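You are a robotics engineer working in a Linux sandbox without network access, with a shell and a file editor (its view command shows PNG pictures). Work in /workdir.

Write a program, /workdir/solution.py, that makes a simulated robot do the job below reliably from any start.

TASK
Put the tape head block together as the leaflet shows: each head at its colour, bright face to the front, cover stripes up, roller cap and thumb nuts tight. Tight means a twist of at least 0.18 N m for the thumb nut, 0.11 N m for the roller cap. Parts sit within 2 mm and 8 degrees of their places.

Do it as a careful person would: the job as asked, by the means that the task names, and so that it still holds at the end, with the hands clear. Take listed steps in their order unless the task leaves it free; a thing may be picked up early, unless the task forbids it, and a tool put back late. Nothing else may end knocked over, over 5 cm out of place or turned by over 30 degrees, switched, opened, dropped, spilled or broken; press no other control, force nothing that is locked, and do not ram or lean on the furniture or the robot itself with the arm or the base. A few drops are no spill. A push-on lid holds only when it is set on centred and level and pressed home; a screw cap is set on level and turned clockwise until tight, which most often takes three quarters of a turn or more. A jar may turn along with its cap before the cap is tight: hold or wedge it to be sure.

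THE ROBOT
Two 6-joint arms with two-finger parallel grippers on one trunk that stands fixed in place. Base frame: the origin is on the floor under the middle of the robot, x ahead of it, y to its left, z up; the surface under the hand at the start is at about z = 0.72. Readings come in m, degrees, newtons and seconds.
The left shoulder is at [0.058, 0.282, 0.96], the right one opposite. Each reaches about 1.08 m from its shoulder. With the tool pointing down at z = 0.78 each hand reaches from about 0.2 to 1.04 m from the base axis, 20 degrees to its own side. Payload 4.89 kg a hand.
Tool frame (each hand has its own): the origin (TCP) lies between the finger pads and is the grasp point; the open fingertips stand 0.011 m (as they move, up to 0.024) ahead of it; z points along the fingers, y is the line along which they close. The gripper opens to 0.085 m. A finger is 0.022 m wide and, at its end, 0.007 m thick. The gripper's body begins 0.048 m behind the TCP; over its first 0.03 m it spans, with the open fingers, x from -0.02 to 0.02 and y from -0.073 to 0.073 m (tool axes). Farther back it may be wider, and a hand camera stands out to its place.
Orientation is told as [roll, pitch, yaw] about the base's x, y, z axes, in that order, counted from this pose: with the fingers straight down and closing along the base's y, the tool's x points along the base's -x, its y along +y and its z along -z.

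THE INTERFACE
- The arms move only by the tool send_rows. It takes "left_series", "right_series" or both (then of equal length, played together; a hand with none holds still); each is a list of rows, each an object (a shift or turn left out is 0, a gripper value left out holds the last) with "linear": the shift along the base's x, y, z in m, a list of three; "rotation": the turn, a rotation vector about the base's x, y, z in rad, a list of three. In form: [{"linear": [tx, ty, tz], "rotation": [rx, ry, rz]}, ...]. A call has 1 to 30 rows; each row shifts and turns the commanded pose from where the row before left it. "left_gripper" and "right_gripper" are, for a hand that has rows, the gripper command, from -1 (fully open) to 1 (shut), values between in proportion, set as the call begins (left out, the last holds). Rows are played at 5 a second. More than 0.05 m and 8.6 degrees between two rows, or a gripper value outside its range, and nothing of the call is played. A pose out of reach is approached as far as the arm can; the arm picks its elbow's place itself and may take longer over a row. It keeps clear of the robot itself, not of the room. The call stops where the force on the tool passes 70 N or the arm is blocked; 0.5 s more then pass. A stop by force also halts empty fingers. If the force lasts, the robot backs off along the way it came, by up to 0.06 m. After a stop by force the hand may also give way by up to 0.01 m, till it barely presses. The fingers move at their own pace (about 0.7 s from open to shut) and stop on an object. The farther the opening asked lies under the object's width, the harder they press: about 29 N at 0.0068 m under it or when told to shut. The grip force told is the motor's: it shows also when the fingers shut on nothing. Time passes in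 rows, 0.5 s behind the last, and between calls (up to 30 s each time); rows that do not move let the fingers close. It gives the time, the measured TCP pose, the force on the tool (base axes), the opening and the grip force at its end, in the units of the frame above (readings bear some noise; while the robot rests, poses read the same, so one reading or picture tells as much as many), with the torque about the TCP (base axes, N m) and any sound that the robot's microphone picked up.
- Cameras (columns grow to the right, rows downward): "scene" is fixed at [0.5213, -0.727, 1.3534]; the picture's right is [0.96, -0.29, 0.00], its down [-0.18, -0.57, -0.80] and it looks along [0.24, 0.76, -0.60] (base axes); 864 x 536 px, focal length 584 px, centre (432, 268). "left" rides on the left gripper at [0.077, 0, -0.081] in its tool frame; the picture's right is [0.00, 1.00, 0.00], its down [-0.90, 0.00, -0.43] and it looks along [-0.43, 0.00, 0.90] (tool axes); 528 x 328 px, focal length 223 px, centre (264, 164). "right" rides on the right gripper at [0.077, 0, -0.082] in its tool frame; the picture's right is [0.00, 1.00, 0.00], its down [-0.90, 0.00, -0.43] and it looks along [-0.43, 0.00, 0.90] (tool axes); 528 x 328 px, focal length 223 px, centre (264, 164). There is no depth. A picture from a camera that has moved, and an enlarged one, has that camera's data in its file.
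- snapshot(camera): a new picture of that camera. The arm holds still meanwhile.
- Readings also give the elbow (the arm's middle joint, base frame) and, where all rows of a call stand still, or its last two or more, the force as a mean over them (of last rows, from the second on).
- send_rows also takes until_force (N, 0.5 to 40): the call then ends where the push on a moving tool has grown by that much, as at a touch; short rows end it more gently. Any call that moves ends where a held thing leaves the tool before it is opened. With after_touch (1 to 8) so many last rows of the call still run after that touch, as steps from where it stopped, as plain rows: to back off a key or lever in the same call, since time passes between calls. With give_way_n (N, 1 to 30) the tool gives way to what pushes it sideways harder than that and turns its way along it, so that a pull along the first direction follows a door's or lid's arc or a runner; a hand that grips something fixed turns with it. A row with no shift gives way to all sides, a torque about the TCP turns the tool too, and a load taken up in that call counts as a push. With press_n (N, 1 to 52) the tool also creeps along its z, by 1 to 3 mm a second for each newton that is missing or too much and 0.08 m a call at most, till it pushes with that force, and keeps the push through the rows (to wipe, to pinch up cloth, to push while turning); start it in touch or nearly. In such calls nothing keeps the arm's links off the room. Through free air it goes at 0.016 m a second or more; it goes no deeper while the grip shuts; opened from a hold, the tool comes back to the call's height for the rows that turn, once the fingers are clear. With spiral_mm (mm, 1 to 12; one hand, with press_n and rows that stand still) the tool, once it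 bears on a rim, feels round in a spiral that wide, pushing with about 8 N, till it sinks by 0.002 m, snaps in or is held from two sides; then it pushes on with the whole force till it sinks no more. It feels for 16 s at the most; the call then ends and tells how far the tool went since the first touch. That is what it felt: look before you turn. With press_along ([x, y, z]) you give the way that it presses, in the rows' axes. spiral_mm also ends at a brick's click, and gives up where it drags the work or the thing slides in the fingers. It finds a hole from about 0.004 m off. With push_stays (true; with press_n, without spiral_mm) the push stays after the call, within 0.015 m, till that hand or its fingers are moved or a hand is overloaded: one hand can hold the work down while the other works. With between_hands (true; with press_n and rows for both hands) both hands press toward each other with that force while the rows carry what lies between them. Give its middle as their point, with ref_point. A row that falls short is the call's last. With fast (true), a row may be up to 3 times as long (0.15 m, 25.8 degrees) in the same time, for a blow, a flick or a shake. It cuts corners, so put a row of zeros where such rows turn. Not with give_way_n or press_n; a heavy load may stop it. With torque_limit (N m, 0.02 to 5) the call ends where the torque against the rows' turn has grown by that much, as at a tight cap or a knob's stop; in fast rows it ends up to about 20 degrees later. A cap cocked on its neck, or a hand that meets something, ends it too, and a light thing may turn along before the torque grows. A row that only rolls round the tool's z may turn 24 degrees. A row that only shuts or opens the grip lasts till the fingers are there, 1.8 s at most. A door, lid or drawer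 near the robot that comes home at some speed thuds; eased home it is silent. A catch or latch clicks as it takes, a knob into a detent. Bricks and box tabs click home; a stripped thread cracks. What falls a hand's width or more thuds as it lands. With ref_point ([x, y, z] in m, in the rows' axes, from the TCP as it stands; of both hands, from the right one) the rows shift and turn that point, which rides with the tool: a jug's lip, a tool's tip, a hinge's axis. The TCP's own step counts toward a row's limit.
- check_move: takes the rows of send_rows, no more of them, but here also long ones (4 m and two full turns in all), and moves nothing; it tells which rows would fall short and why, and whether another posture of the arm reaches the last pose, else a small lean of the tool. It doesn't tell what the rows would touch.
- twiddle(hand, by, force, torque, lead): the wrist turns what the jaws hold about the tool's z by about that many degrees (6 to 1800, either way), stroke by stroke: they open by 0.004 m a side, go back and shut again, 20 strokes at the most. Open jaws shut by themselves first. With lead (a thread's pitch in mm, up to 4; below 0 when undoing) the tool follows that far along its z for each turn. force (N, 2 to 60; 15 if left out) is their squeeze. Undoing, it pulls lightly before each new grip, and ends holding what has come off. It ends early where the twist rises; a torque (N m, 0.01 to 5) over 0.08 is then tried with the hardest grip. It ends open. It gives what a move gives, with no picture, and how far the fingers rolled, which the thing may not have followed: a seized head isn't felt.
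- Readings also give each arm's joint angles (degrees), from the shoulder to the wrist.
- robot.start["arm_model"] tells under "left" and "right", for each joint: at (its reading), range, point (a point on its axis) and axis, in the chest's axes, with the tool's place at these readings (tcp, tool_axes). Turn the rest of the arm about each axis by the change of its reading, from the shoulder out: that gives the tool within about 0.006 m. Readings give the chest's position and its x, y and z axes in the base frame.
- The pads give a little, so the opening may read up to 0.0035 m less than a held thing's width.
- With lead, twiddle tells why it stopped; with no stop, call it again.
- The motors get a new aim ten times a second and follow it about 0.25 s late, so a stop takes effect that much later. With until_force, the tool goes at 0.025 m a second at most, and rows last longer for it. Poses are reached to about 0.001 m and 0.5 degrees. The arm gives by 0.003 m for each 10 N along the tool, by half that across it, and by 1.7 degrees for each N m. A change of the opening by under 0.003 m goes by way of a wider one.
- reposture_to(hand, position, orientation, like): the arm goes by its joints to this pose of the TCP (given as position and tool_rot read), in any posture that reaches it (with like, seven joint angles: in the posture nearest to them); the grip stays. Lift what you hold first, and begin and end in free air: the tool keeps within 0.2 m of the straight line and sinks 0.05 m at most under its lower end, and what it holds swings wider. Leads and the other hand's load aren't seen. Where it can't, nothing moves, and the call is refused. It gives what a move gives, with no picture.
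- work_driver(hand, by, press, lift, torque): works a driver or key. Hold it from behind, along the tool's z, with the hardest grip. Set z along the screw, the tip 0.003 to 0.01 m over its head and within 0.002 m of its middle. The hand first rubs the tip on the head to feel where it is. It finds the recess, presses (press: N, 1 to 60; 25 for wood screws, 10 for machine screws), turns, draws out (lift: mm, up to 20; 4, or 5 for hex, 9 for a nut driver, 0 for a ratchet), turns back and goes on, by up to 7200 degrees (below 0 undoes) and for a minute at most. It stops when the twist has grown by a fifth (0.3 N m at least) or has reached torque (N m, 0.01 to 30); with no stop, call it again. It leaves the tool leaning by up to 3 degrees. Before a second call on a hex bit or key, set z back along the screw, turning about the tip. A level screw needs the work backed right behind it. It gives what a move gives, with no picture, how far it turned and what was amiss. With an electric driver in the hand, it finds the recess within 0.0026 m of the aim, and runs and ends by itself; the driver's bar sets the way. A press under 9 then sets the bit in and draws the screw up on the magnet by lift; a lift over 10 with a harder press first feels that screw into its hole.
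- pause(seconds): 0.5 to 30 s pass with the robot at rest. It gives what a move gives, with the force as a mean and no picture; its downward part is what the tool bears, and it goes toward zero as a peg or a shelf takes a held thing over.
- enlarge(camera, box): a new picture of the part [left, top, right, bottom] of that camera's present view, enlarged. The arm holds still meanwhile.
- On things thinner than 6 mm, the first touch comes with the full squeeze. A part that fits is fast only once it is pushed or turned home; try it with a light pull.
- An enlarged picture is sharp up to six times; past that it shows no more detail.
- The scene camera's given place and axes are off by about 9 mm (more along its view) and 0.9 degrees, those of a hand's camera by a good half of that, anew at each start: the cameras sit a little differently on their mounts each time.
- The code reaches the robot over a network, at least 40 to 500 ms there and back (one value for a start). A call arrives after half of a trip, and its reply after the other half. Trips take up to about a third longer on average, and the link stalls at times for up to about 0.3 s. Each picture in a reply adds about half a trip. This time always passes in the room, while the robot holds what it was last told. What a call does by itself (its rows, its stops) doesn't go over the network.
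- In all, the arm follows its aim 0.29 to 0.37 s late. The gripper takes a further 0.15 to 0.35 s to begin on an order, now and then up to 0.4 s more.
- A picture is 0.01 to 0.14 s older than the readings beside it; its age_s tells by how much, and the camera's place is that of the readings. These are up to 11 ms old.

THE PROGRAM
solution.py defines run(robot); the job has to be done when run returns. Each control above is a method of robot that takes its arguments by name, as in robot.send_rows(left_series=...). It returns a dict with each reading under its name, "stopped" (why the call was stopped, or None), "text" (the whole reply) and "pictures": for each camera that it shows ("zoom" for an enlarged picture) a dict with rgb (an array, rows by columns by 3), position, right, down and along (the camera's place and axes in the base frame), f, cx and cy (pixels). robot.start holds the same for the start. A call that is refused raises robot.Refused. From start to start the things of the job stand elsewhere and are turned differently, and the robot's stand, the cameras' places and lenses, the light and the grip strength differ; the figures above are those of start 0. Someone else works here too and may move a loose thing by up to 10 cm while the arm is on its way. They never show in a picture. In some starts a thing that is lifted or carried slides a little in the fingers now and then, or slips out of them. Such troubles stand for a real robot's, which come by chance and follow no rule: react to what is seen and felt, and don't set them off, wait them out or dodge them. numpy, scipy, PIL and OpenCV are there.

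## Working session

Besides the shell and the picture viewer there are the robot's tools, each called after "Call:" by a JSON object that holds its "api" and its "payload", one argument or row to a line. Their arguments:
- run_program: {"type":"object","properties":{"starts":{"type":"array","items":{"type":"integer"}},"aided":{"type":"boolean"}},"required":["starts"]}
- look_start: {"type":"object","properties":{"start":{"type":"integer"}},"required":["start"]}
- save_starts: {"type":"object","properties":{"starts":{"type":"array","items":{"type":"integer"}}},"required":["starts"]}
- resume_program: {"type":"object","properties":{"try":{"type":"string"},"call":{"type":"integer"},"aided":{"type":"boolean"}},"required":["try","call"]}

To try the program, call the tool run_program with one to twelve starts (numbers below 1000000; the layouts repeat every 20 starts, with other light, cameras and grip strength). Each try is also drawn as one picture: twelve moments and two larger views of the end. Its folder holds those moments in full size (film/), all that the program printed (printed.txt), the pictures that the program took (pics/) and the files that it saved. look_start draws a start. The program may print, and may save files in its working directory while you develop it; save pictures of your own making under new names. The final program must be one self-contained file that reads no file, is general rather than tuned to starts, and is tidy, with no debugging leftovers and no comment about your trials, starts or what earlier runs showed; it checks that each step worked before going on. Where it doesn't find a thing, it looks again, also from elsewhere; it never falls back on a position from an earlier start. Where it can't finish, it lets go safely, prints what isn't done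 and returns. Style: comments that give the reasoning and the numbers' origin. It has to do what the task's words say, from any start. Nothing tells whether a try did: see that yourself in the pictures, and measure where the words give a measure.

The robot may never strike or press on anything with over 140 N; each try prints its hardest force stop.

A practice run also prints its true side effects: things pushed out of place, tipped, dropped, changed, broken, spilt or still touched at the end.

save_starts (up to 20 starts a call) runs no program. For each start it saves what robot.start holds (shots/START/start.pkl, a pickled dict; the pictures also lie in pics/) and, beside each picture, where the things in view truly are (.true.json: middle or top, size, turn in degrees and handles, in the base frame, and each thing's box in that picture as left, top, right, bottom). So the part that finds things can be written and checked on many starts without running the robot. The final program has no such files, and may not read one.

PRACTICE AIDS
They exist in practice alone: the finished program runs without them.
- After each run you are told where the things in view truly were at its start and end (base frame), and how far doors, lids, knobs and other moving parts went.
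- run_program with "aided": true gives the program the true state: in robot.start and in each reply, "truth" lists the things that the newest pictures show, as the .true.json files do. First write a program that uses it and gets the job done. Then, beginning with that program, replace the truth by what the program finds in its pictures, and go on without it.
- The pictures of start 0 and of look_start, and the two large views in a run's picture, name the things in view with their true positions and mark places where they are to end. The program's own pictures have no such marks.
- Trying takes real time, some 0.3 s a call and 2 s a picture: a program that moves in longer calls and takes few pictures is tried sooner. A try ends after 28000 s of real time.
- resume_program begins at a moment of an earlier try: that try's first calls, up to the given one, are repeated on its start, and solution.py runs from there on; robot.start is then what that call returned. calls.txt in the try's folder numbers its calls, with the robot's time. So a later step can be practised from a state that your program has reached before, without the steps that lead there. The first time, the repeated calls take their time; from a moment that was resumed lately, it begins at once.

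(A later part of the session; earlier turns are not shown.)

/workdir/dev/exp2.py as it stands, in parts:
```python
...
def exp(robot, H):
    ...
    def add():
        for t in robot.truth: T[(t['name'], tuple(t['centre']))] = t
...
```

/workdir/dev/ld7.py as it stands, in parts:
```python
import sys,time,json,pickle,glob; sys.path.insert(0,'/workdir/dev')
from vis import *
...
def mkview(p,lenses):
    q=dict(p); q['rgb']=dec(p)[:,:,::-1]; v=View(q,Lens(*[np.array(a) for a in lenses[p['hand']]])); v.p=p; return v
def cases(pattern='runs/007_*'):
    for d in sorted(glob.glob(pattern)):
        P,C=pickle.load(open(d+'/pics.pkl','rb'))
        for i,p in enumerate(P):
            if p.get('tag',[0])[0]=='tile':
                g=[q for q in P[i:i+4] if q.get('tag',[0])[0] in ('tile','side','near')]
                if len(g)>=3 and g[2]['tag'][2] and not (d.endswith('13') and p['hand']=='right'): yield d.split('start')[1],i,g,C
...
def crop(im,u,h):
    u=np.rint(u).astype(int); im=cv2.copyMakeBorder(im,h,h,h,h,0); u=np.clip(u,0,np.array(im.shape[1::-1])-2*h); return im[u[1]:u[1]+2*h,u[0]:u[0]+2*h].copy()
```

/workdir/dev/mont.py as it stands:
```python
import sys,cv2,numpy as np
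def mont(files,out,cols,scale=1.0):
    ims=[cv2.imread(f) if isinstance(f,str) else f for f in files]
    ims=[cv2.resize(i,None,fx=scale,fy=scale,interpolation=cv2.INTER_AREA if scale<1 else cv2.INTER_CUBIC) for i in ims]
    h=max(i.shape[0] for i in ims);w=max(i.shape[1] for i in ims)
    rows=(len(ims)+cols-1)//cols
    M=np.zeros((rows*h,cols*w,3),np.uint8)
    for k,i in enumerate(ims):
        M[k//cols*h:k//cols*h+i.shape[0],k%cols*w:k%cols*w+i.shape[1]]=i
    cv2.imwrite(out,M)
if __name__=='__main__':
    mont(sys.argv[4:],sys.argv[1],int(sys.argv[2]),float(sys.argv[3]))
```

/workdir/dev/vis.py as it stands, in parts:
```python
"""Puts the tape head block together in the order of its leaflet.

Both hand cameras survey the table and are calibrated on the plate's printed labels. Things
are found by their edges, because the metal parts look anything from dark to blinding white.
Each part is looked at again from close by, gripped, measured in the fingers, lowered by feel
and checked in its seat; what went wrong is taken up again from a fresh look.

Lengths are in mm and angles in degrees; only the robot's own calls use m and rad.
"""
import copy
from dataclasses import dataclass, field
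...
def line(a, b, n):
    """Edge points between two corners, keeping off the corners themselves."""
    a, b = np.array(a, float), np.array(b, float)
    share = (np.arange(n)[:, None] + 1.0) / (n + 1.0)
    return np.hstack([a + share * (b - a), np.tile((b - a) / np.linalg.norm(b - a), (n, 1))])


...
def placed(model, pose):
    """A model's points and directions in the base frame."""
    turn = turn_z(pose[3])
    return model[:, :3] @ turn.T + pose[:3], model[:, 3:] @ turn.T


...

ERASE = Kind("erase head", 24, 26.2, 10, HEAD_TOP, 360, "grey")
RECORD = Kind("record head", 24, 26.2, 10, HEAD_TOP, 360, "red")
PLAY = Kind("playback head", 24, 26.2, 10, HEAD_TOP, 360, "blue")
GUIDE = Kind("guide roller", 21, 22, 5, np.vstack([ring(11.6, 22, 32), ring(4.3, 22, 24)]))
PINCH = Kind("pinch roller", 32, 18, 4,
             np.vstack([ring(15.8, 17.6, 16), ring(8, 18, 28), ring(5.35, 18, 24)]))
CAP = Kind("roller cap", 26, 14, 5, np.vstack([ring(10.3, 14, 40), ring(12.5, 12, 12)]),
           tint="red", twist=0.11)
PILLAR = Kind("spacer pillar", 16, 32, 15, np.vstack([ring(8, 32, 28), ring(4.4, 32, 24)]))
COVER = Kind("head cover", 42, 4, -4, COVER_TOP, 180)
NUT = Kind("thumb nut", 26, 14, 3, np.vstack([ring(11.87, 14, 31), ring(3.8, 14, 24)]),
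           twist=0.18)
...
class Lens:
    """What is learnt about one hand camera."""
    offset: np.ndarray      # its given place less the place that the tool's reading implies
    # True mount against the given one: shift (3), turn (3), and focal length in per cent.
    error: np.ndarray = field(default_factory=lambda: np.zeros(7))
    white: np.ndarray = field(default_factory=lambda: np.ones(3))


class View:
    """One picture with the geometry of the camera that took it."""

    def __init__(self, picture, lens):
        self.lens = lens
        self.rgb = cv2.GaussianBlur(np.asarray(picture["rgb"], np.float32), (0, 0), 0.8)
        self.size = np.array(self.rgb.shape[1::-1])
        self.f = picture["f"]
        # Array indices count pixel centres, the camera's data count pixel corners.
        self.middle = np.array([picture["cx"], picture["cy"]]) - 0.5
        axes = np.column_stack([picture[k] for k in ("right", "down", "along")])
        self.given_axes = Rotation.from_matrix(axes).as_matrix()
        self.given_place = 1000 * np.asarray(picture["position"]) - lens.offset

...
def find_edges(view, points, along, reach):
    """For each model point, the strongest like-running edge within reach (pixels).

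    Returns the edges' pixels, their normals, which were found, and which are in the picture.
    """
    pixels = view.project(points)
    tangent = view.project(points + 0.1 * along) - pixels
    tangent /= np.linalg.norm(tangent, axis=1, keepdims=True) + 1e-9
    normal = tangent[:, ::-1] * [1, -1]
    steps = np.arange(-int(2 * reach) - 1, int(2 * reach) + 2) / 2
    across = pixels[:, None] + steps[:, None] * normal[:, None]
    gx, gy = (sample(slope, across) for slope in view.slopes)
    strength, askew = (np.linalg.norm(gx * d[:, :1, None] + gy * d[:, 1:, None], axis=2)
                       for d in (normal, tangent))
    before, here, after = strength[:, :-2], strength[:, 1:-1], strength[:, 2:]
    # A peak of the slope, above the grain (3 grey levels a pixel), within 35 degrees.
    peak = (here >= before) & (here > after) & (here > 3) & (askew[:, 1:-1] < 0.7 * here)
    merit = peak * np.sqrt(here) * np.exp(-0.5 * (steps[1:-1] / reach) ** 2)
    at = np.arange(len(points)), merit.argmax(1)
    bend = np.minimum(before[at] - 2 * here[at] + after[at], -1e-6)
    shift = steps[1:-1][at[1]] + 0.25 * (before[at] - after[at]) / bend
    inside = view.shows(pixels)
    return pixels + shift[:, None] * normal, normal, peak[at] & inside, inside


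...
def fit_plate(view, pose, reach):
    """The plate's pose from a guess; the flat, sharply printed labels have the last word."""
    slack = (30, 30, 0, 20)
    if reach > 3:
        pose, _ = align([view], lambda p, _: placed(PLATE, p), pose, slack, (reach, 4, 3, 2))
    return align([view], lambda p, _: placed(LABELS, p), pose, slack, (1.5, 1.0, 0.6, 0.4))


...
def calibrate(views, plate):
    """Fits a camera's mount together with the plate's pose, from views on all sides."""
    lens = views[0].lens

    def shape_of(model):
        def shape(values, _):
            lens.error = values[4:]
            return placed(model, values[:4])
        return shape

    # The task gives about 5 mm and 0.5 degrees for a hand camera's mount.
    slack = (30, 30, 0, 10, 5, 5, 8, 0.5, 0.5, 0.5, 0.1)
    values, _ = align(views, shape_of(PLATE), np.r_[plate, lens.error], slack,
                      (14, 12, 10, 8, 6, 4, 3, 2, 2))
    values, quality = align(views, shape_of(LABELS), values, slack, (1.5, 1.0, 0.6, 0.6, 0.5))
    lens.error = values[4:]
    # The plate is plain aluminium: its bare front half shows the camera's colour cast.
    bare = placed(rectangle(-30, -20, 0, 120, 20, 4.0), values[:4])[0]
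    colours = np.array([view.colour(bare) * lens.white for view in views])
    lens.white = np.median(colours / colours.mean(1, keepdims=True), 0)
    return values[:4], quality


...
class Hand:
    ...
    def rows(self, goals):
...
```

View /tmp/a.png

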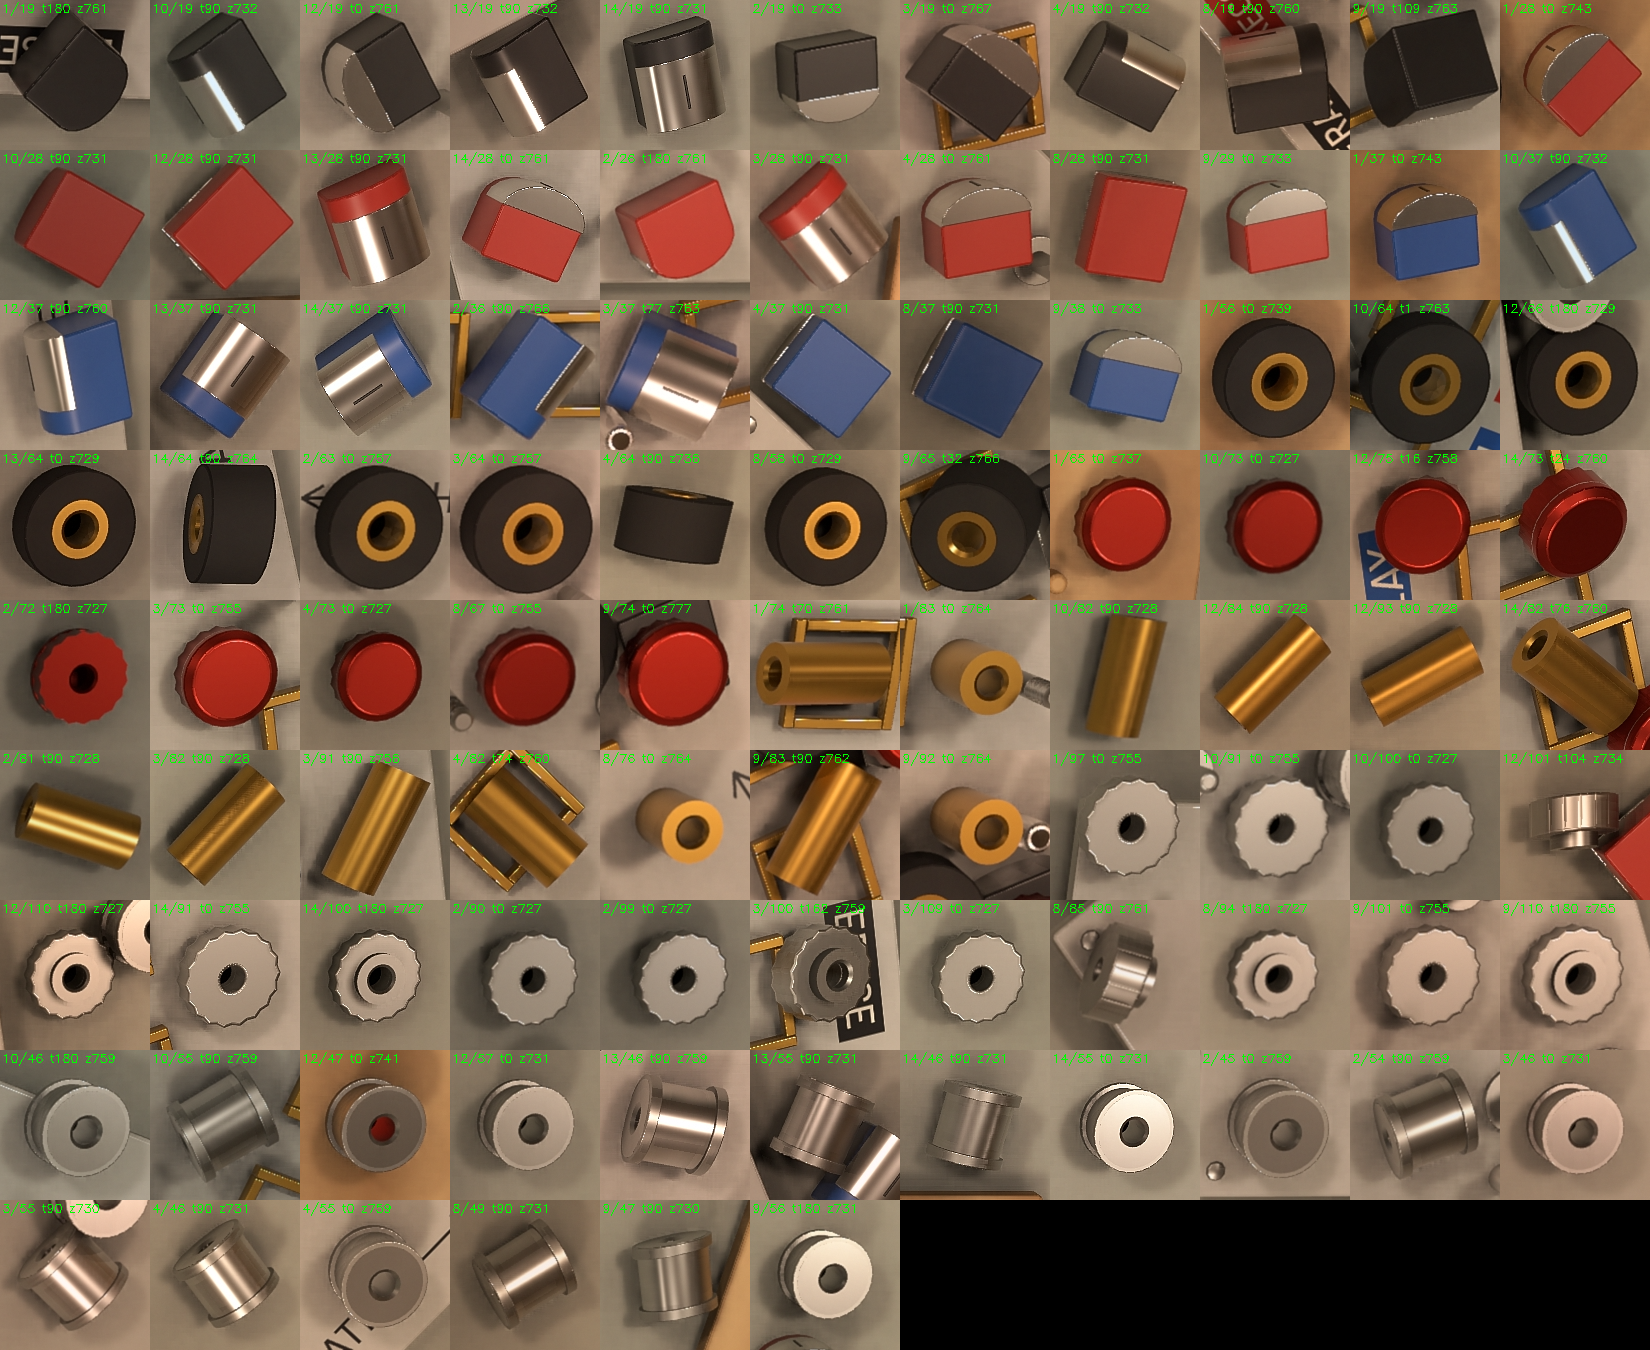

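```bash
cd /workdir && mkdir -p dev/old && cp src/* dev/old/ && cat > src/a_models.py <<'E'
"""Puts the tape head block together in the order of its leaflet.

Both hand cameras are calibrated on the plate's printed labels and survey the table. Things
are found by their edges, because the metal parts look anything from dark to blinding white.
Each part is looked at again from close by, gripped, measured in the fingers, lowered by feel
and checked in its seat. A part that was moved or has slipped is searched for anew; one that
lies on its side, or that no single arm can bring, goes by way of a free spot on the table.

Lengths are in mm and angles in degrees; only the robot's own calls use m and rad.
"""
from dataclasses import dataclass, field, replace
from functools import cached_property
from itertools import product

import cv2
import numpy as np
from scipy.spatial.transform import Rotation

# ------------------------------------------------------------------------------------------
# Shapes. A model is an array of edge points, each with the edge's direction (n x 6), in the
# thing's own frame. All sizes were measured in calibrated close-up pictures of the parts.
# ------------------------------------------------------------------------------------------

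TABLE = 720.0               # from the task
BOARD = TABLE + 10.0        # top of the wooden parts boards
RAILS = BOARD + 12.0        # the cover waits on two rails
DECK = TABLE + 28.0         # top of the head plate
UP = np.array([0.0, 0.0, 1.0])


def turned(x=0.0, y=0.0, z=0.0):
    """The matrix of a rotation vector in degrees."""
    return cv2.Rodrigues(np.radians(np.array([x, y, z], float)))[0]


def wrap(angle, period=360.0):
    return (angle + period / 2) % period - period / 2


def bearing(vector):
    return float(np.degrees(np.arctan2(vector[1], vector[0])))


def apart(a, b):
    """Distance between places, seen from above."""
    return np.linalg.norm(a[..., :2] - b[..., :2], axis=-1)


def line(a, b, step=1.8):
    """Edge points between two corners, keeping off the corners themselves."""
    a, b = np.array(a, float), np.array(b, float)
    length = np.linalg.norm(b - a)
    share = np.linspace(0, 1, max(int(length / step), 1) + 2)[1:-1, None]
    return np.hstack([a + share * (b - a), np.tile((b - a) / length, (len(share), 1))])


def rectangle(length, width, step, x=0.0, y=0.0, z=0.0):
    corners = [(x + i * length / 2, y + j * width / 2, z)
               for i, j in ((-1, -1), (1, -1), (1, 1), (-1, 1))]
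    return np.vstack([line(corners[k - 1], corners[k], step) for k in range(4)])


def ring(radius, z=0.0, n=30, x=0.0, y=0.0, span=(0.0, 360.0), squash=1.0):
    a = np.radians(span[0] + (np.arange(n) + 0.5) / n * (span[1] - span[0]))
    along = np.c_[-np.sin(a), squash * np.cos(a), np.zeros(n)]
    return np.c_[x + radius * np.cos(a), y + squash * radius * np.sin(a), np.full(n, z),
                 along / np.linalg.norm(along, axis=1, keepdims=True)]


def lifted(model, z):
    return model + [0, 0, z, 0, 0, 0]


@dataclass(frozen=True, eq=False)
class Shape:
    """A solid of stacked prisms. Heights count from its foot, its own frame from its middle."""
    size: tuple             # along its x (where the fingers hold it), y and z
    slabs: tuple            # (anticlockwise outline, bottom, top) of each prism
    marks: tuple            # further edges: holes, corners and colour borders
    bare: float             # height of it that stays below the fingertips
    period: float = 0.0     # turn after which it looks the same; 0 if it is round
    reversible: bool = False

    @cached_property
    def wires(self):
        rims = [lifted(outline, z) for outline, *ends in self.slabs for z in ends]
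        return np.vstack(rims + list(self.marks))

    def edges(self, eye):
        """The edges and contours that show from a place in the shape's own frame."""
        eye = eye + UP * self.size[2] / 2
        edges, solids = [self.wires], []
        for outline, low, high in self.slabs:
            normals = np.cross(outline[:, 3:], UP)
            offsets = (normals * outline[:, :3]).sum(1)
            solids.append((np.vstack([normals, UP, -UP]), np.r_[offsets, high, -low]))
            facing = normals @ eye - offsets
            for i in np.flatnonzero(facing * np.roll(facing, 1) < 0):
                graze = outline[i if abs(facing[i]) < abs(facing[i - 1]) else i - 1, :3]
                edges.append(line(graze + UP * low, graze + UP * high))
        edges = np.vstack(edges)
        rays = eye - edges[:, :3]
        rays /= np.linalg.norm(rays, axis=1, keepdims=True)
        shows = np.abs((rays * edges[:, 3:]).sum(1)) < 0.85     # not seen nearly end-on
        for normals, offsets in solids:
            # A ray is blocked if it enters all of a prism's half-spaces before it leaves one.
            # The prism is taken 0.15 smaller, so that it does not hide its own near edges.
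            speed = rays @ normals.T + 1e-9
            crossing = (offsets - 0.15 - edges[:, :3] @ normals.T) / speed
            shows &= (np.where(speed < 0, crossing, 0).max(1)
                      > np.where(speed > 0, crossing, np.inf).min(1))
        return lifted(edges[shows], -self.size[2] / 2)


HEAD_FACE = ring(11.8, n=18, y=-3.2, span=(180, 360), squash=0.66)     # the front is at -y
HEAD = Shape(
    (24, 22, 26.2),
    ((np.vstack([HEAD_FACE, line((11.8, -3.2, 0), (11.8, 10.8, 0)),
                 line((11.8, 10.8, 0), (-11.8, 10.8, 0)),
                 line((-11.8, 10.8, 0), (-11.8, -3.2, 0))]), 0, 26.2),),
    (line((-11.8, -3.2, 26.2), (11.8, -3.2, 26.2), 1.2), lifted(HEAD_FACE, 6.5),
     *(line((x, y, z), (x, y, 26.2)) for x in (-11.8, 11.8) for y, z in ((-3.2, 6.5), (10.8, 0)))),
    bare=9, period=360)
SPOOL = Shape((21, 21, 22), ((ring(11.6), 0, 3), (ring(10.5), 3, 19), (ring(11.6), 19, 22)),
              (ring(4.3, 0), ring(4.3, 22)), bare=3, reversible=True)
WHEEL = Shape((32, 32, 18), ((ring(15.9), 0.4, 17.6),),
              tuple(ring(r, z, 20) for r in (8, 5.35) for z in (0, 18)), bare=3, reversible=True)
KNOB = Shape((26, 26, 14), ((ring(12.5), 0, 12),), (ring(10.3, 14), ring(3.7, 0)), bare=4.5)
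TUBE = Shape((16, 16, 32), ((ring(8, n=24), 0, 32),), (ring(4.4, 0, 20), ring(4.4, 32, 20)),
             bare=8, reversible=True)
STRIP = Shape((42, 208, 4), ((rectangle(41.6, 207.6, 5), 0, 4),),
              tuple(ring(3.8, z, 16, y=y) for y in (-88, 88) for z in (0, 4)), bare=-4, period=180)
COLLARED = Shape((26, 26, 14), ((ring(7), 0, 4), (ring(12.1), 4, 14)),
                 (ring(3.8, 0), ring(3.8, 14)), bare=3)


@dataclass(frozen=True, eq=False)
class Kind:
    name: str
    shape: Shape
    tint: str = ""          # its paint; the unpainted and the black parts have none
    twist: float = 0.0      # N m that the task asks of a threaded part


ERASE = Kind("erase head", HEAD)
RECORD = Kind("record head", HEAD, "red")
PLAY = Kind("playback head", HEAD, "blue")
GUIDE = Kind("guide roller", SPOOL)
PINCH = Kind("pinch roller", WHEEL)
CAP = Kind("roller cap", KNOB, "red", twist=0.11)
PILLAR = Kind("spacer pillar", TUBE)
COVER = Kind("head cover", STRIP)
NUT = Kind("thumb nut", COLLARED, twist=0.18)

# The plate's frame has its origin in the middle of the deck and the labels towards +y.
LABELS = np.vstack([rectangle(38, 13, 2, x, 52) for x in (-46, 0, 46)])
PLATE = np.vstack([LABELS[::2], rectangle(299, 129, 6)])


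@dataclass(frozen=True, eq=False)
class Thing:
    """A part, or the plate, as it was last seen."""
    centre: np.ndarray
    turn: np.ndarray
    kind: Kind = None
    quality: float = 0.0    # share of its model's edges that the pictures showed

    def placed(self, model):
        """A model's points and directions in the base frame."""
        return model[:, :3] @ self.turn.T + self.centre, model[:, 3:] @ self.turn.T

    def nudged(self, change):
        return replace(self, centre=self.centre + change[:3], turn=turned(*change[3:6]) @ self.turn)

    def edges(self, view):
        return self.kind.shape.edges((view.place - self.centre) @ self.turn)

    @cached_property
    def points(self):
        shape = self.kind.shape
        return self.placed(lifted(shape.wires, -shape.size[2] / 2))[0]

    @property
    def foot(self):
        return self.points[:, 2].min()

    @property
    def top(self):
        return self.points[:, 2].max()

    @property
    def yaw(self):
        return bearing(self.turn[:, 0])

    @property
    def tilt(self):
        """How far its own z is from upright."""
        return float(np.degrees(np.arccos(np.clip(self.turn[2, 2], -1, 1))))
E
cat > src/b_vision.py <<'E'


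# ------------------------------------------------------------------------------------------
# Pictures
# ------------------------------------------------------------------------------------------

@dataclass
class Lens:
    """What is learnt about one hand camera."""
    offset: np.ndarray      # its given place less the place that the tool's reading implies
    # True mount against the given one: shift (3), turn (3), and focal length in per cent.
    error: np.ndarray = field(default_factory=lambda: np.zeros(7))
    white: np.ndarray = field(default_factory=lambda: np.ones(3))


class View:
    """One picture with the geometry of the camera that took it."""

    def __init__(self, picture, lens):
        self.lens = lens
        self.rgb = cv2.GaussianBlur(np.asarray(picture["rgb"], np.float32), (0, 0), 0.8)
        self.size = np.array(self.rgb.shape[1::-1])
        self.f = picture["f"]
        # Array indices count pixel centres, the camera's data count pixel corners.
        self.middle = np.array([picture["cx"], picture["cy"]]) - 0.5
        axes = np.column_stack([picture[k] for k in ("right", "down", "along")])
        self.given_axes = Rotation.from_matrix(axes).as_matrix()
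        self.given_place = 1000 * np.asarray(picture["position"]) - lens.offset

    @cached_property
    def slopes(self):
        return slopes_of(self.rgb)

    def camera(self):
        error = self.lens.error
        return (self.given_place + self.given_axes @ error[:3],
                self.given_axes @ turned(*error[3:6]), self.f * (1 + error[6] / 100))

    @property
    def place(self):
        return self.camera()[0]

    def project(self, points):
        place, axes, f = self.camera()
        seen = (points - place) @ axes
        return self.middle + f * seen[..., :2] / np.maximum(seen[..., 2:], 1.0)

    def on_level(self, pixel, z):
        """Where the ray through a pixel meets the height z."""
        place, axes, f = self.camera()
        ray = axes @ np.r_[(pixel - self.middle) / f, 1]
        return place + ray * (z - place[2]) / ray[2]

    def shows(self, pixels, margin=3):
        return np.all((pixels >= margin) & (pixels < self.size - 1 - margin), axis=-1)

    def pixel_size(self, point):
        place, axes, f = self.camera()
        return max(float((point - place) @ axes[:, 2]), 1.0) / f

    def colours(self, points):
        """The colours at these points, with the camera's colour cast taken out."""
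        return sample(self.rgb, self.project(points)[None])[0] / self.lens.white

    def grain(self, around, half, cell):
        """Which way the edges run in a square of 2 * half + 1 cells, as seen from above.

        Directions are told as doubled angles, so it does not matter which side of an edge is
        the brighter; their length goes from 0 (no edge) to 1 (a clear one).
        """
        x, y = np.meshgrid(*[cell * np.arange(-half, half + 1)] * 2)
        pixels = self.project(around + np.dstack([x, y, 0 * x]))
        blur = min(0.4 * cell / self.pixel_size(around), 5.0)
        gx, gy = slopes_of(sample(cv2.GaussianBlur(self.rgb, (0, 0), blur), pixels))
        xx, yy, xy = (gx * gx).sum(2), (gy * gy).sum(2), (gx * gy).sum(2)
        # Slopes under about 5 grey levels a cell are noise, wood figure or soft shadow.
        weight = self.shows(pixels) / (xx + yy + 5.0 ** 2)
        return np.dstack([(xx - yy) * weight, 2 * xy * weight])


def slopes_of(image):
    return [cv2.Sobel(image, -1, i, 1 - i, scale=1 / 8) for i in (1, 0)]


def sample(image, pixels):
    pixels = pixels.astype(np.float32)
    return cv2.remap(image, pixels[..., 0], pixels[..., 1], cv2.INTER_CUBIC,
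                     borderMode=cv2.BORDER_REPLICATE)


def search(views, guesses, edges_of, span, cell, rise=0.0):
    """Slides guesses, which differ only in their turn, to where their edges fit best.

    They may move by span to all sides and, with two views, by rise up or down. Returns them
    with the best first.
    """
    around = guesses[0].centre
    heights = np.arange(-rise, rise + 1, 2 * cell)
    steps = int(span / cell)
    half = int(1.25 * np.linalg.norm(edges_of(guesses[0], views[0])[:, :3], axis=1).max() / cell) + 2
    prepared = []
    for view in views:
        eye = view.place - around
        # A thing that stands higher shows farther from the camera's foot.
        shifts = np.rint(np.outer(heights / (heights - eye[2]), eye[:2]) / cell).astype(int)
        margin = np.abs(shifts).max()
        prepared.append((view, eye, shifts + margin,
                         view.grain(around, steps + margin + half, cell)))
    found = []
    for guess in guesses:
        total = 0
        for view, eye, shifts, grain in prepared:
            points, along = guess.placed(edges_of(guess, view))
            points, along = (p[:, :2] - p[:, 2:] * eye[:2] / eye[2] for p in (points - around, along))
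            column, row = np.clip(np.rint(points / cell).astype(int) + half, 0, 2 * half).T
            doubled = 2 * np.arctan2(along[:, 0], -along[:, 1])
            pattern = np.zeros((2 * half + 1, 2 * half + 1, 2), np.float32)
            np.add.at(pattern, (row, column), np.c_[np.cos(doubled), np.sin(doubled)] / len(row))
            score = cv2.matchTemplate(grain, pattern, cv2.TM_CCORR)
            total = total + np.array([score[j:j + 2 * steps + 1, i:i + 2 * steps + 1]
                                      for i, j in shifts]) / len(views)
        level, row, column = np.unravel_index(total.argmax(), total.shape)
        aside = cell * np.array([column - steps, row - steps]) * (1 - heights[level] / eye[2])
        found.append(replace(guess, centre=around + np.r_[aside, heights[level]],
                             quality=float(total.max())))
    return sorted(found, key=lambda thing: -thing.quality)


def find_edges(view, points, along, reach):
    """For each model point, the strongest like-running edge within reach (pixels).

    Returns the edges' pixels, their normals, and which of them were found.
    """
    pixels = view.project(points)
    tangent = view.project(points + 0.1 * along) - pixels
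    tangent /= np.linalg.norm(tangent, axis=1, keepdims=True) + 1e-9
    normal = tangent[:, ::-1] * [1, -1]
    steps = np.arange(-int(2 * reach) - 1, int(2 * reach) + 2) / 2
    across = pixels[:, None] + steps[:, None] * normal[:, None]
    gx, gy = (sample(slope, across) for slope in view.slopes)
    strength, askew = (np.linalg.norm(gx * d[:, :1, None] + gy * d[:, 1:, None], axis=2)
                       for d in (normal, tangent))
    before, here, after = strength[:, :-2], strength[:, 1:-1], strength[:, 2:]
    # A peak of the slope, above the noise (3 grey levels a pixel), within 35 degrees.
    peak = (here >= before) & (here > after) & (here > 3) & (askew[:, 1:-1] < 0.7 * here)
    merit = peak * np.sqrt(here) * np.exp(-0.5 * (steps[1:-1] / reach) ** 2)
    at = np.arange(len(points)), merit.argmax(1)
    bend = np.minimum(before[at] - 2 * here[at] + after[at], -1e-6)
    shift = steps[1:-1][at[1]] + 0.25 * (before[at] - after[at]) / bend
    return pixels + shift[:, None] * normal, normal, peak[at] & view.shows(pixels)


def align(views, draw, slack, reaches):
    """Finds the values, starting from zeros, for which draw(values, view) lies on the edges.

    slack is how large each value may be expected to be (0: fixed), reaches are the ever smaller
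    search distances in mm. Returns the values and the share of the drawn points that have an
    edge within the last of them.
    """
    values, free = np.zeros(len(slack)), np.flatnonzero(slack)
    # Edges are good to about 0.3 pixels, which sets the weight of the first guess.
    pull = np.diag((0.3 / np.asarray(slack, float)[free]) ** 2)

    def observe(reach):
        for view in views:
            points, along = draw(values, view)
            reach_px = np.clip(reach / view.pixel_size(points.mean(0)), 0.9, 60)
            yield (view, reach_px) + find_edges(view, points, along, reach_px)

    def misses(trial):
        return np.concatenate([((view.project(draw(trial, view)[0]) - edge) * normal).sum(1)[found]
                               for view, _, edge, normal, found in seen])

    for reach in reaches[:-1]:
        seen = list(observe(reach))
        scale = np.concatenate([np.full(s[4].sum(), max(s[1] / 3, 0.4)) for s in seen])
        miss = misses(values)
        slope = np.column_stack([(misses(values + 0.01 * np.eye(len(values))[i]) - miss) / 0.01
                                 for i in free])
        step = np.zeros(len(free))
        for _ in range(4):      # Cauchy weights: stray edges count for little
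            weighted = slope.T / (1 + ((miss + slope @ step) / scale) ** 2)
            step = -np.linalg.solve(weighted @ slope + pull, weighted @ miss + pull @ values[free])
        values[free] += step
    return values, float(np.mean(np.concatenate([s[4] for s in observe(reaches[-1])])))


def refine(views, part, rise=0.0, tip=0.0):
    """Fits a part from a rough pose; rise and tip are the doubts about its height and tilt."""
    for reaches in ((2.0, 1.5, 1.0, 1.0), (1.0, 0.7, 0.5, 0.4)):
        models = {view: part.edges(view) for view in views}
        change, quality = align(views, lambda v, view: part.nudged(v).placed(models[view]),
                                (5, 5, rise, tip, tip, 3), reaches)
        part = replace(part.nudged(change), quality=quality)
    return part


def tint_of(view, part):
    """The paint on a part. Colour ratios outlast dim light and a good deal of glare."""
    inner = np.vstack([part.centre + share * (part.points - part.centre) for share in (0.5, 0.8)])
    red, green, blue = np.log(np.maximum(view.colours(inner), 0) + 5).T
    shares = {"blue": np.mean(blue - red > 0.3), "": 0.12,
              "red": np.mean((red - green > 0.4) & (red - green > 2 * (green - blue)))}
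    return max(shares, key=shares.get)


def resting_turns(shape, fallen):
    """The ways in which a part may rest: upright, or after a fall on any of its sides."""
    rests = [(0, 0)]
    if fallen and not shape.reversible:
        rests += [(180, 0)]
    if shape is HEAD and fallen:
        rests += [(90, 0), (-90, 0), (0, 90), (0, -90)]
    elif not shape.period and (fallen or shape is TUBE):    # the slim pillars topple easily
        rests += [(90, 0)]
    turns = []
    for rest in rests:
        period = shape.period or (1 if rest[0] != 90 else 180 if shape.reversible else 360)
        # In steps that move the part's ends by about 2.5 mm.
        turns += [turned(z=yaw) @ turned(*rest) for yaw in np.arange(0, period, 290 / max(shape.size))]
    return turns


def detect(views, kind, around, span, rise=0.0, fallen=False, tries=5):
    """The best fit of a part of this kind near a place."""
    guesses = [Thing(around, turn, kind) for turn in resting_turns(kind.shape, fallen)]
    rough = search(views, guesses, Thing.edges, span, 1.5 if kind is COVER else 0.8, rise)[:tries]
    return max((refine(views, part, rise) for part in rough), key=lambda part: part.quality)


def fit_plate(view, plate, reach):
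    """The plate's pose from a guess; the flat, sharply printed labels have the last word."""
    for model, reaches in ((PLATE, (reach, 3, 2, 2)), (LABELS, (1.5, 1.0, 0.6, 0.4))):
        change, quality = align([view], lambda v, _: plate.nudged(v).placed(model),
                                (30, 30, 0, 0, 0, 20), reaches)
        plate = replace(plate.nudged(change), quality=quality)
    return plate


def find_plate(view):
    """The plate's pose without any guess."""
    middle = view.on_level(view.size / 2, DECK)
    guesses = [Thing(middle, turned(z=yaw)) for yaw in range(0, 360, 2)]
    return max((fit_plate(view, plate.nudged([0, 0, 0, 0, 0, flip]), 6) for flip in (0, 180)
                for plate in search([view], guesses, lambda *_: PLATE, 200, 2.5)[:4]),
               key=lambda plate: plate.quality)


def calibrate(views, plate):
    """Fits a camera's mount together with the plate's pose, from views on all sides."""
    lens = views[0].lens
    # The task gives about 5 mm and 0.5 degrees for a hand camera's mount.
    slack = (30, 30, 0, 0, 0, 10, 5, 5, 8, 0.5, 0.5, 0.5, 0.1)
    for model, reaches in ((PLATE, (14, 12, 10, 8, 6, 4, 3, 2, 2)), (LABELS, (1.5, 1, 0.6, 0.6, 0.5))):
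        error = lens.error

        def draw(values, _):
            lens.error = error + values[6:]
            return plate.nudged(values).placed(model)

        change, quality = align(views, draw, slack, reaches)
        plate = replace(plate.nudged(change), quality=quality)
    # The plate is plain aluminium: its bare front half shows the camera's colour cast.
    bare = plate.placed(rectangle(120, 20, 4, -30, -20))[0]
    colours = np.array([np.median(view.colours(bare), 0) * lens.white for view in views])
    lens.white = np.median(colours / colours.mean(1, keepdims=True), 0)
    return plate
E
cat src/a_models.py src/b_vision.py src/c_hand.py > dev/vis.py
cat > dev/t_fall.py <<'E'
import sys; sys.path.insert(0,'/workdir/dev')
from ld7 import *
K={k.name:k for k in (ERASE,RECORD,PLAY,GUIDE,PINCH,CAP,PILLAR,COVER,NUT)}
ims={}; rows={}
for s,i,g,C in cases():
    t=g[2]['tag'][2]
    if (t['name']=='head cover')!=(len(sys.argv)>1 and sys.argv[1]=='cover'): continue
    if len(sys.argv)>1 and sys.argv[1] not in t['name']: continue
    k=K[t['name']]; V=[mkview(p,C) for p in g[1:3]]; c=1000*np.array(t['centre'])
    t0=time.time(); p=detect(V,k,np.r_[c[:2]+[4,-4],750],16,28,True); dt=time.time()-t0
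    tt=min(t['tilt'],180-t['tilt']) if k.shape.reversible else t['tilt']
    pt=min(p.tilt,180-p.tilt) if k.shape.reversible else p.tilt
    bad=np.linalg.norm(p.centre-c)>2.5 or abs(pt-tt)>7
    tn=[tint_of(v,p) for v in V]
    rows.setdefault(k.name,[]).append((bad or tn!=[k.tint]*2,f"{s}/{i} t{t['tilt']:.0f}>{p.tilt:.0f} d{np.round(p.centre-c,1)} q{p.quality:.2f} {tn} {dt:.1f}s",p.quality,t['tilt']))
    v=V[0]; z=1.5 if k is not COVER else 0.6
    im=crop(draw(v,p.placed(p.edges(v))[0],z,r=0),(v.project(c)+.5)*z,105); cv2.putText(im,f"{s}/{i} q{p.quality:.2f}",(2,12),0,0.45,(0,0,255) if bad else (0,255,0),1)
    ims.setdefault(k.name,[]).append((bad,im))
for n,r in rows.items():
    print(n,' '.join(f"{q:.2f}({t:.0f})" for b,_,q,t in r if not b))
    for b,x,_,_ in r:
        if b: print('    BAD',x)
A=sum(ims.values(),[])
A=[im for b,im in A if b or len(sys.argv)>1]
if A: mont(A,'/tmp/a.png',7,1.0)
E
python dev/t_fall.py
```

```text
erase head 0.89(180) 0.80(90) 0.94(0) 0.89(90) 0.79(90) 0.88(0) 0.90(0) 0.87(90) 0.84(90)
    BAD 9/19 t109>90 d[  2.2 -22.1 -31. ] q0.56 ['', ''] 0.9s
record head 0.90(0) 0.93(90) 0.82(90) 0.91(0) 0.82(180) 0.66(90) 0.90(0) 0.93(90) 0.82(0)
    BAD 13/28 t90>90 d[-0.9 -1.1  2.7] q0.67 ['red', 'red'] 0.8s
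playback head 0.85(0) 0.79(90) 0.81(90) 0.76(90) 0.88(90) 0.81(90) 0.81(0)
    BAD 13/37 t90>90 d[ 0.2 -0.2 -0.8] q0.82 ['blue', ''] 0.8s
    BAD 14/37 t90>90 d[-0.   0.7  4. ] q0.72 ['blue', 'blue'] 0.9s
    BAD 3/37 t77>90 d[ 1.3 -0.3  6.5] q0.45 ['blue', 'blue'] 0.8s
pinch roller 0.95(0) 0.86(1) 0.75(180) 0.94(0) 0.88(90) 0.89(0) 0.87(0) 0.82(90) 0.90(0)
    BAD 9/65 t32>90 d[  2.8  -7.2 -11.4] q0.34 ['', ''] 0.1s
roller cap 0.87(0) 0.77(0) 0.72(180) 0.90(0) 0.81(0) 0.77(0) 0.85(0)
    BAD 12/75 t16>0 d[-0.6 -0.2  1.7] q0.47 ['red', 'red'] 0.2s
    BAD 14/73 t24>0 d[ 1.4  0.7 -1.5] q0.55 ['red', 'red'] 0.2s
spacer pillar 0.99(0) 0.96(90) 0.92(90) 0.96(90) 0.76(90) 0.92(90) 0.98(90) 1.00(0) 0.76(90) 0.99(0)
    BAD 1/74 t70>90 d[ 8.   6.7 -9.7] q0.58 ['', ''] 0.1s
    BAD 14/82 t76>90 d[1.5 1.5 0.5] q0.61 ['', ''] 0.1s
    BAD 4/82 t74>90 d[-7.3  1.2 -4.9] q0.49 ['', ''] 0.1s
thumb nut 0.66(0) 0.85(0) 0.69(0) 0.76(180) 0.83(0) 0.80(180) 0.75(0) 0.75(0) 0.76(0) 0.74(0) 0.69(180)
    BAD 12/101 t104>90 d[-7.9 -2.6 28.3] q0.46 ['', ''] 0.2s
    BAD 3/100 t162>180 d[-0.5  1.6 -0.4] q0.55 ['', ''] 0.2s
    BAD 8/85 t90>90 d[-4.8 -1.2 -1.2] q0.44 ['', ''] 0.2s
    BAD 8/94 t180>0 d[ 0.1 -0.5 -5.5] q0.59 ['', ''] 0.2s
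guide roller 0.87(180) 0.86(0) 0.91(0) 0.86(0) 0.91(0) 0.85(0) 0.81(90) 0.87(180)
    BAD 10/55 t90>90 d[19.1  8.4 21. ] q0.45 ['', ''] 0.2s
    BAD 12/47 t0>0 d[-0.4 -0.4  0.1] q0.92 ['red', 'red'] 0.1s
    BAD 13/46 t90>90 d[ 4.6 -0.6  0.9] q0.40 ['blue', ''] 0.1s
    BAD 13/55 t90>90 d[1.2 4.4 9.2] q0.43 ['', ''] 0.1s
    BAD 14/46 t90>90 d[ 0.8 -0.4 -7.3] q0.72 ['', ''] 0.1s
    BAD 2/54 t90>90 d[-4.9 -0.7 17. ] q0.41 ['', ''] 0.1s
    BAD 3/55 t90>90 d[ 2.1 -5.4 15.8] q0.27 ['', ''] 0.1s
    BAD 4/46 t90>90 d[-3.7  4.8  7.1] q0.33 ['', ''] 0.1s
    BAD 8/49 t90>90 d[-4.1 -3.3 11.8] q0.36 ['', ''] 0.1s
```

```bash
cd /workdir; ls; ls src dev runs | head -100; wc -l src/*.py dev/*.py
```

```text
dev
pics
runs
shots
solution.py
src
start0
dev:
ba0.py
ba1.py
base.py
cache.py
exp1.py
exp2.py
ld.py
ld7.py
lens005.pkl
meas.py
mont.py
old
show.py
spy.py
t_fall.py
t_survey.py
t_vis.py
tr.py
tri.py
vis.py
vis0.py

runs:
002_start19
003_start19
004_start19
004_start7
005_start11
005_start16
005_start17
005_start18
005_start21
005_start32
005_start5
005_start7
006_start11
006_start15
006_start6
006_start7
007_start1
007_start10
007_start12
007_start13
007_start14
007_start2
007_start3
007_start4
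007_start8
007_start9

src:
a_models.py
b_vision.py
c_hand.py
  198 src/a_models.py
  267 src/b_vision.py
  154 src/c_hand.py
   21 dev/ba0.py
   27 dev/ba1.py
   49 dev/base.py
    6 dev/cache.py
  100 dev/exp1.py
   85 dev/exp2.py
   14 dev/ld.py
   20 dev/ld7.py
   38 dev/meas.py
   12 dev/mont.py
   10 dev/show.py
   38 dev/spy.py
   25 dev/t_fall.py
   19 dev/t_survey.py
   34 dev/t_vis.py
    7 dev/tr.py
   28 dev/tri.py
  619 dev/vis.py
   56 dev/vis0.py
 1827 total
```

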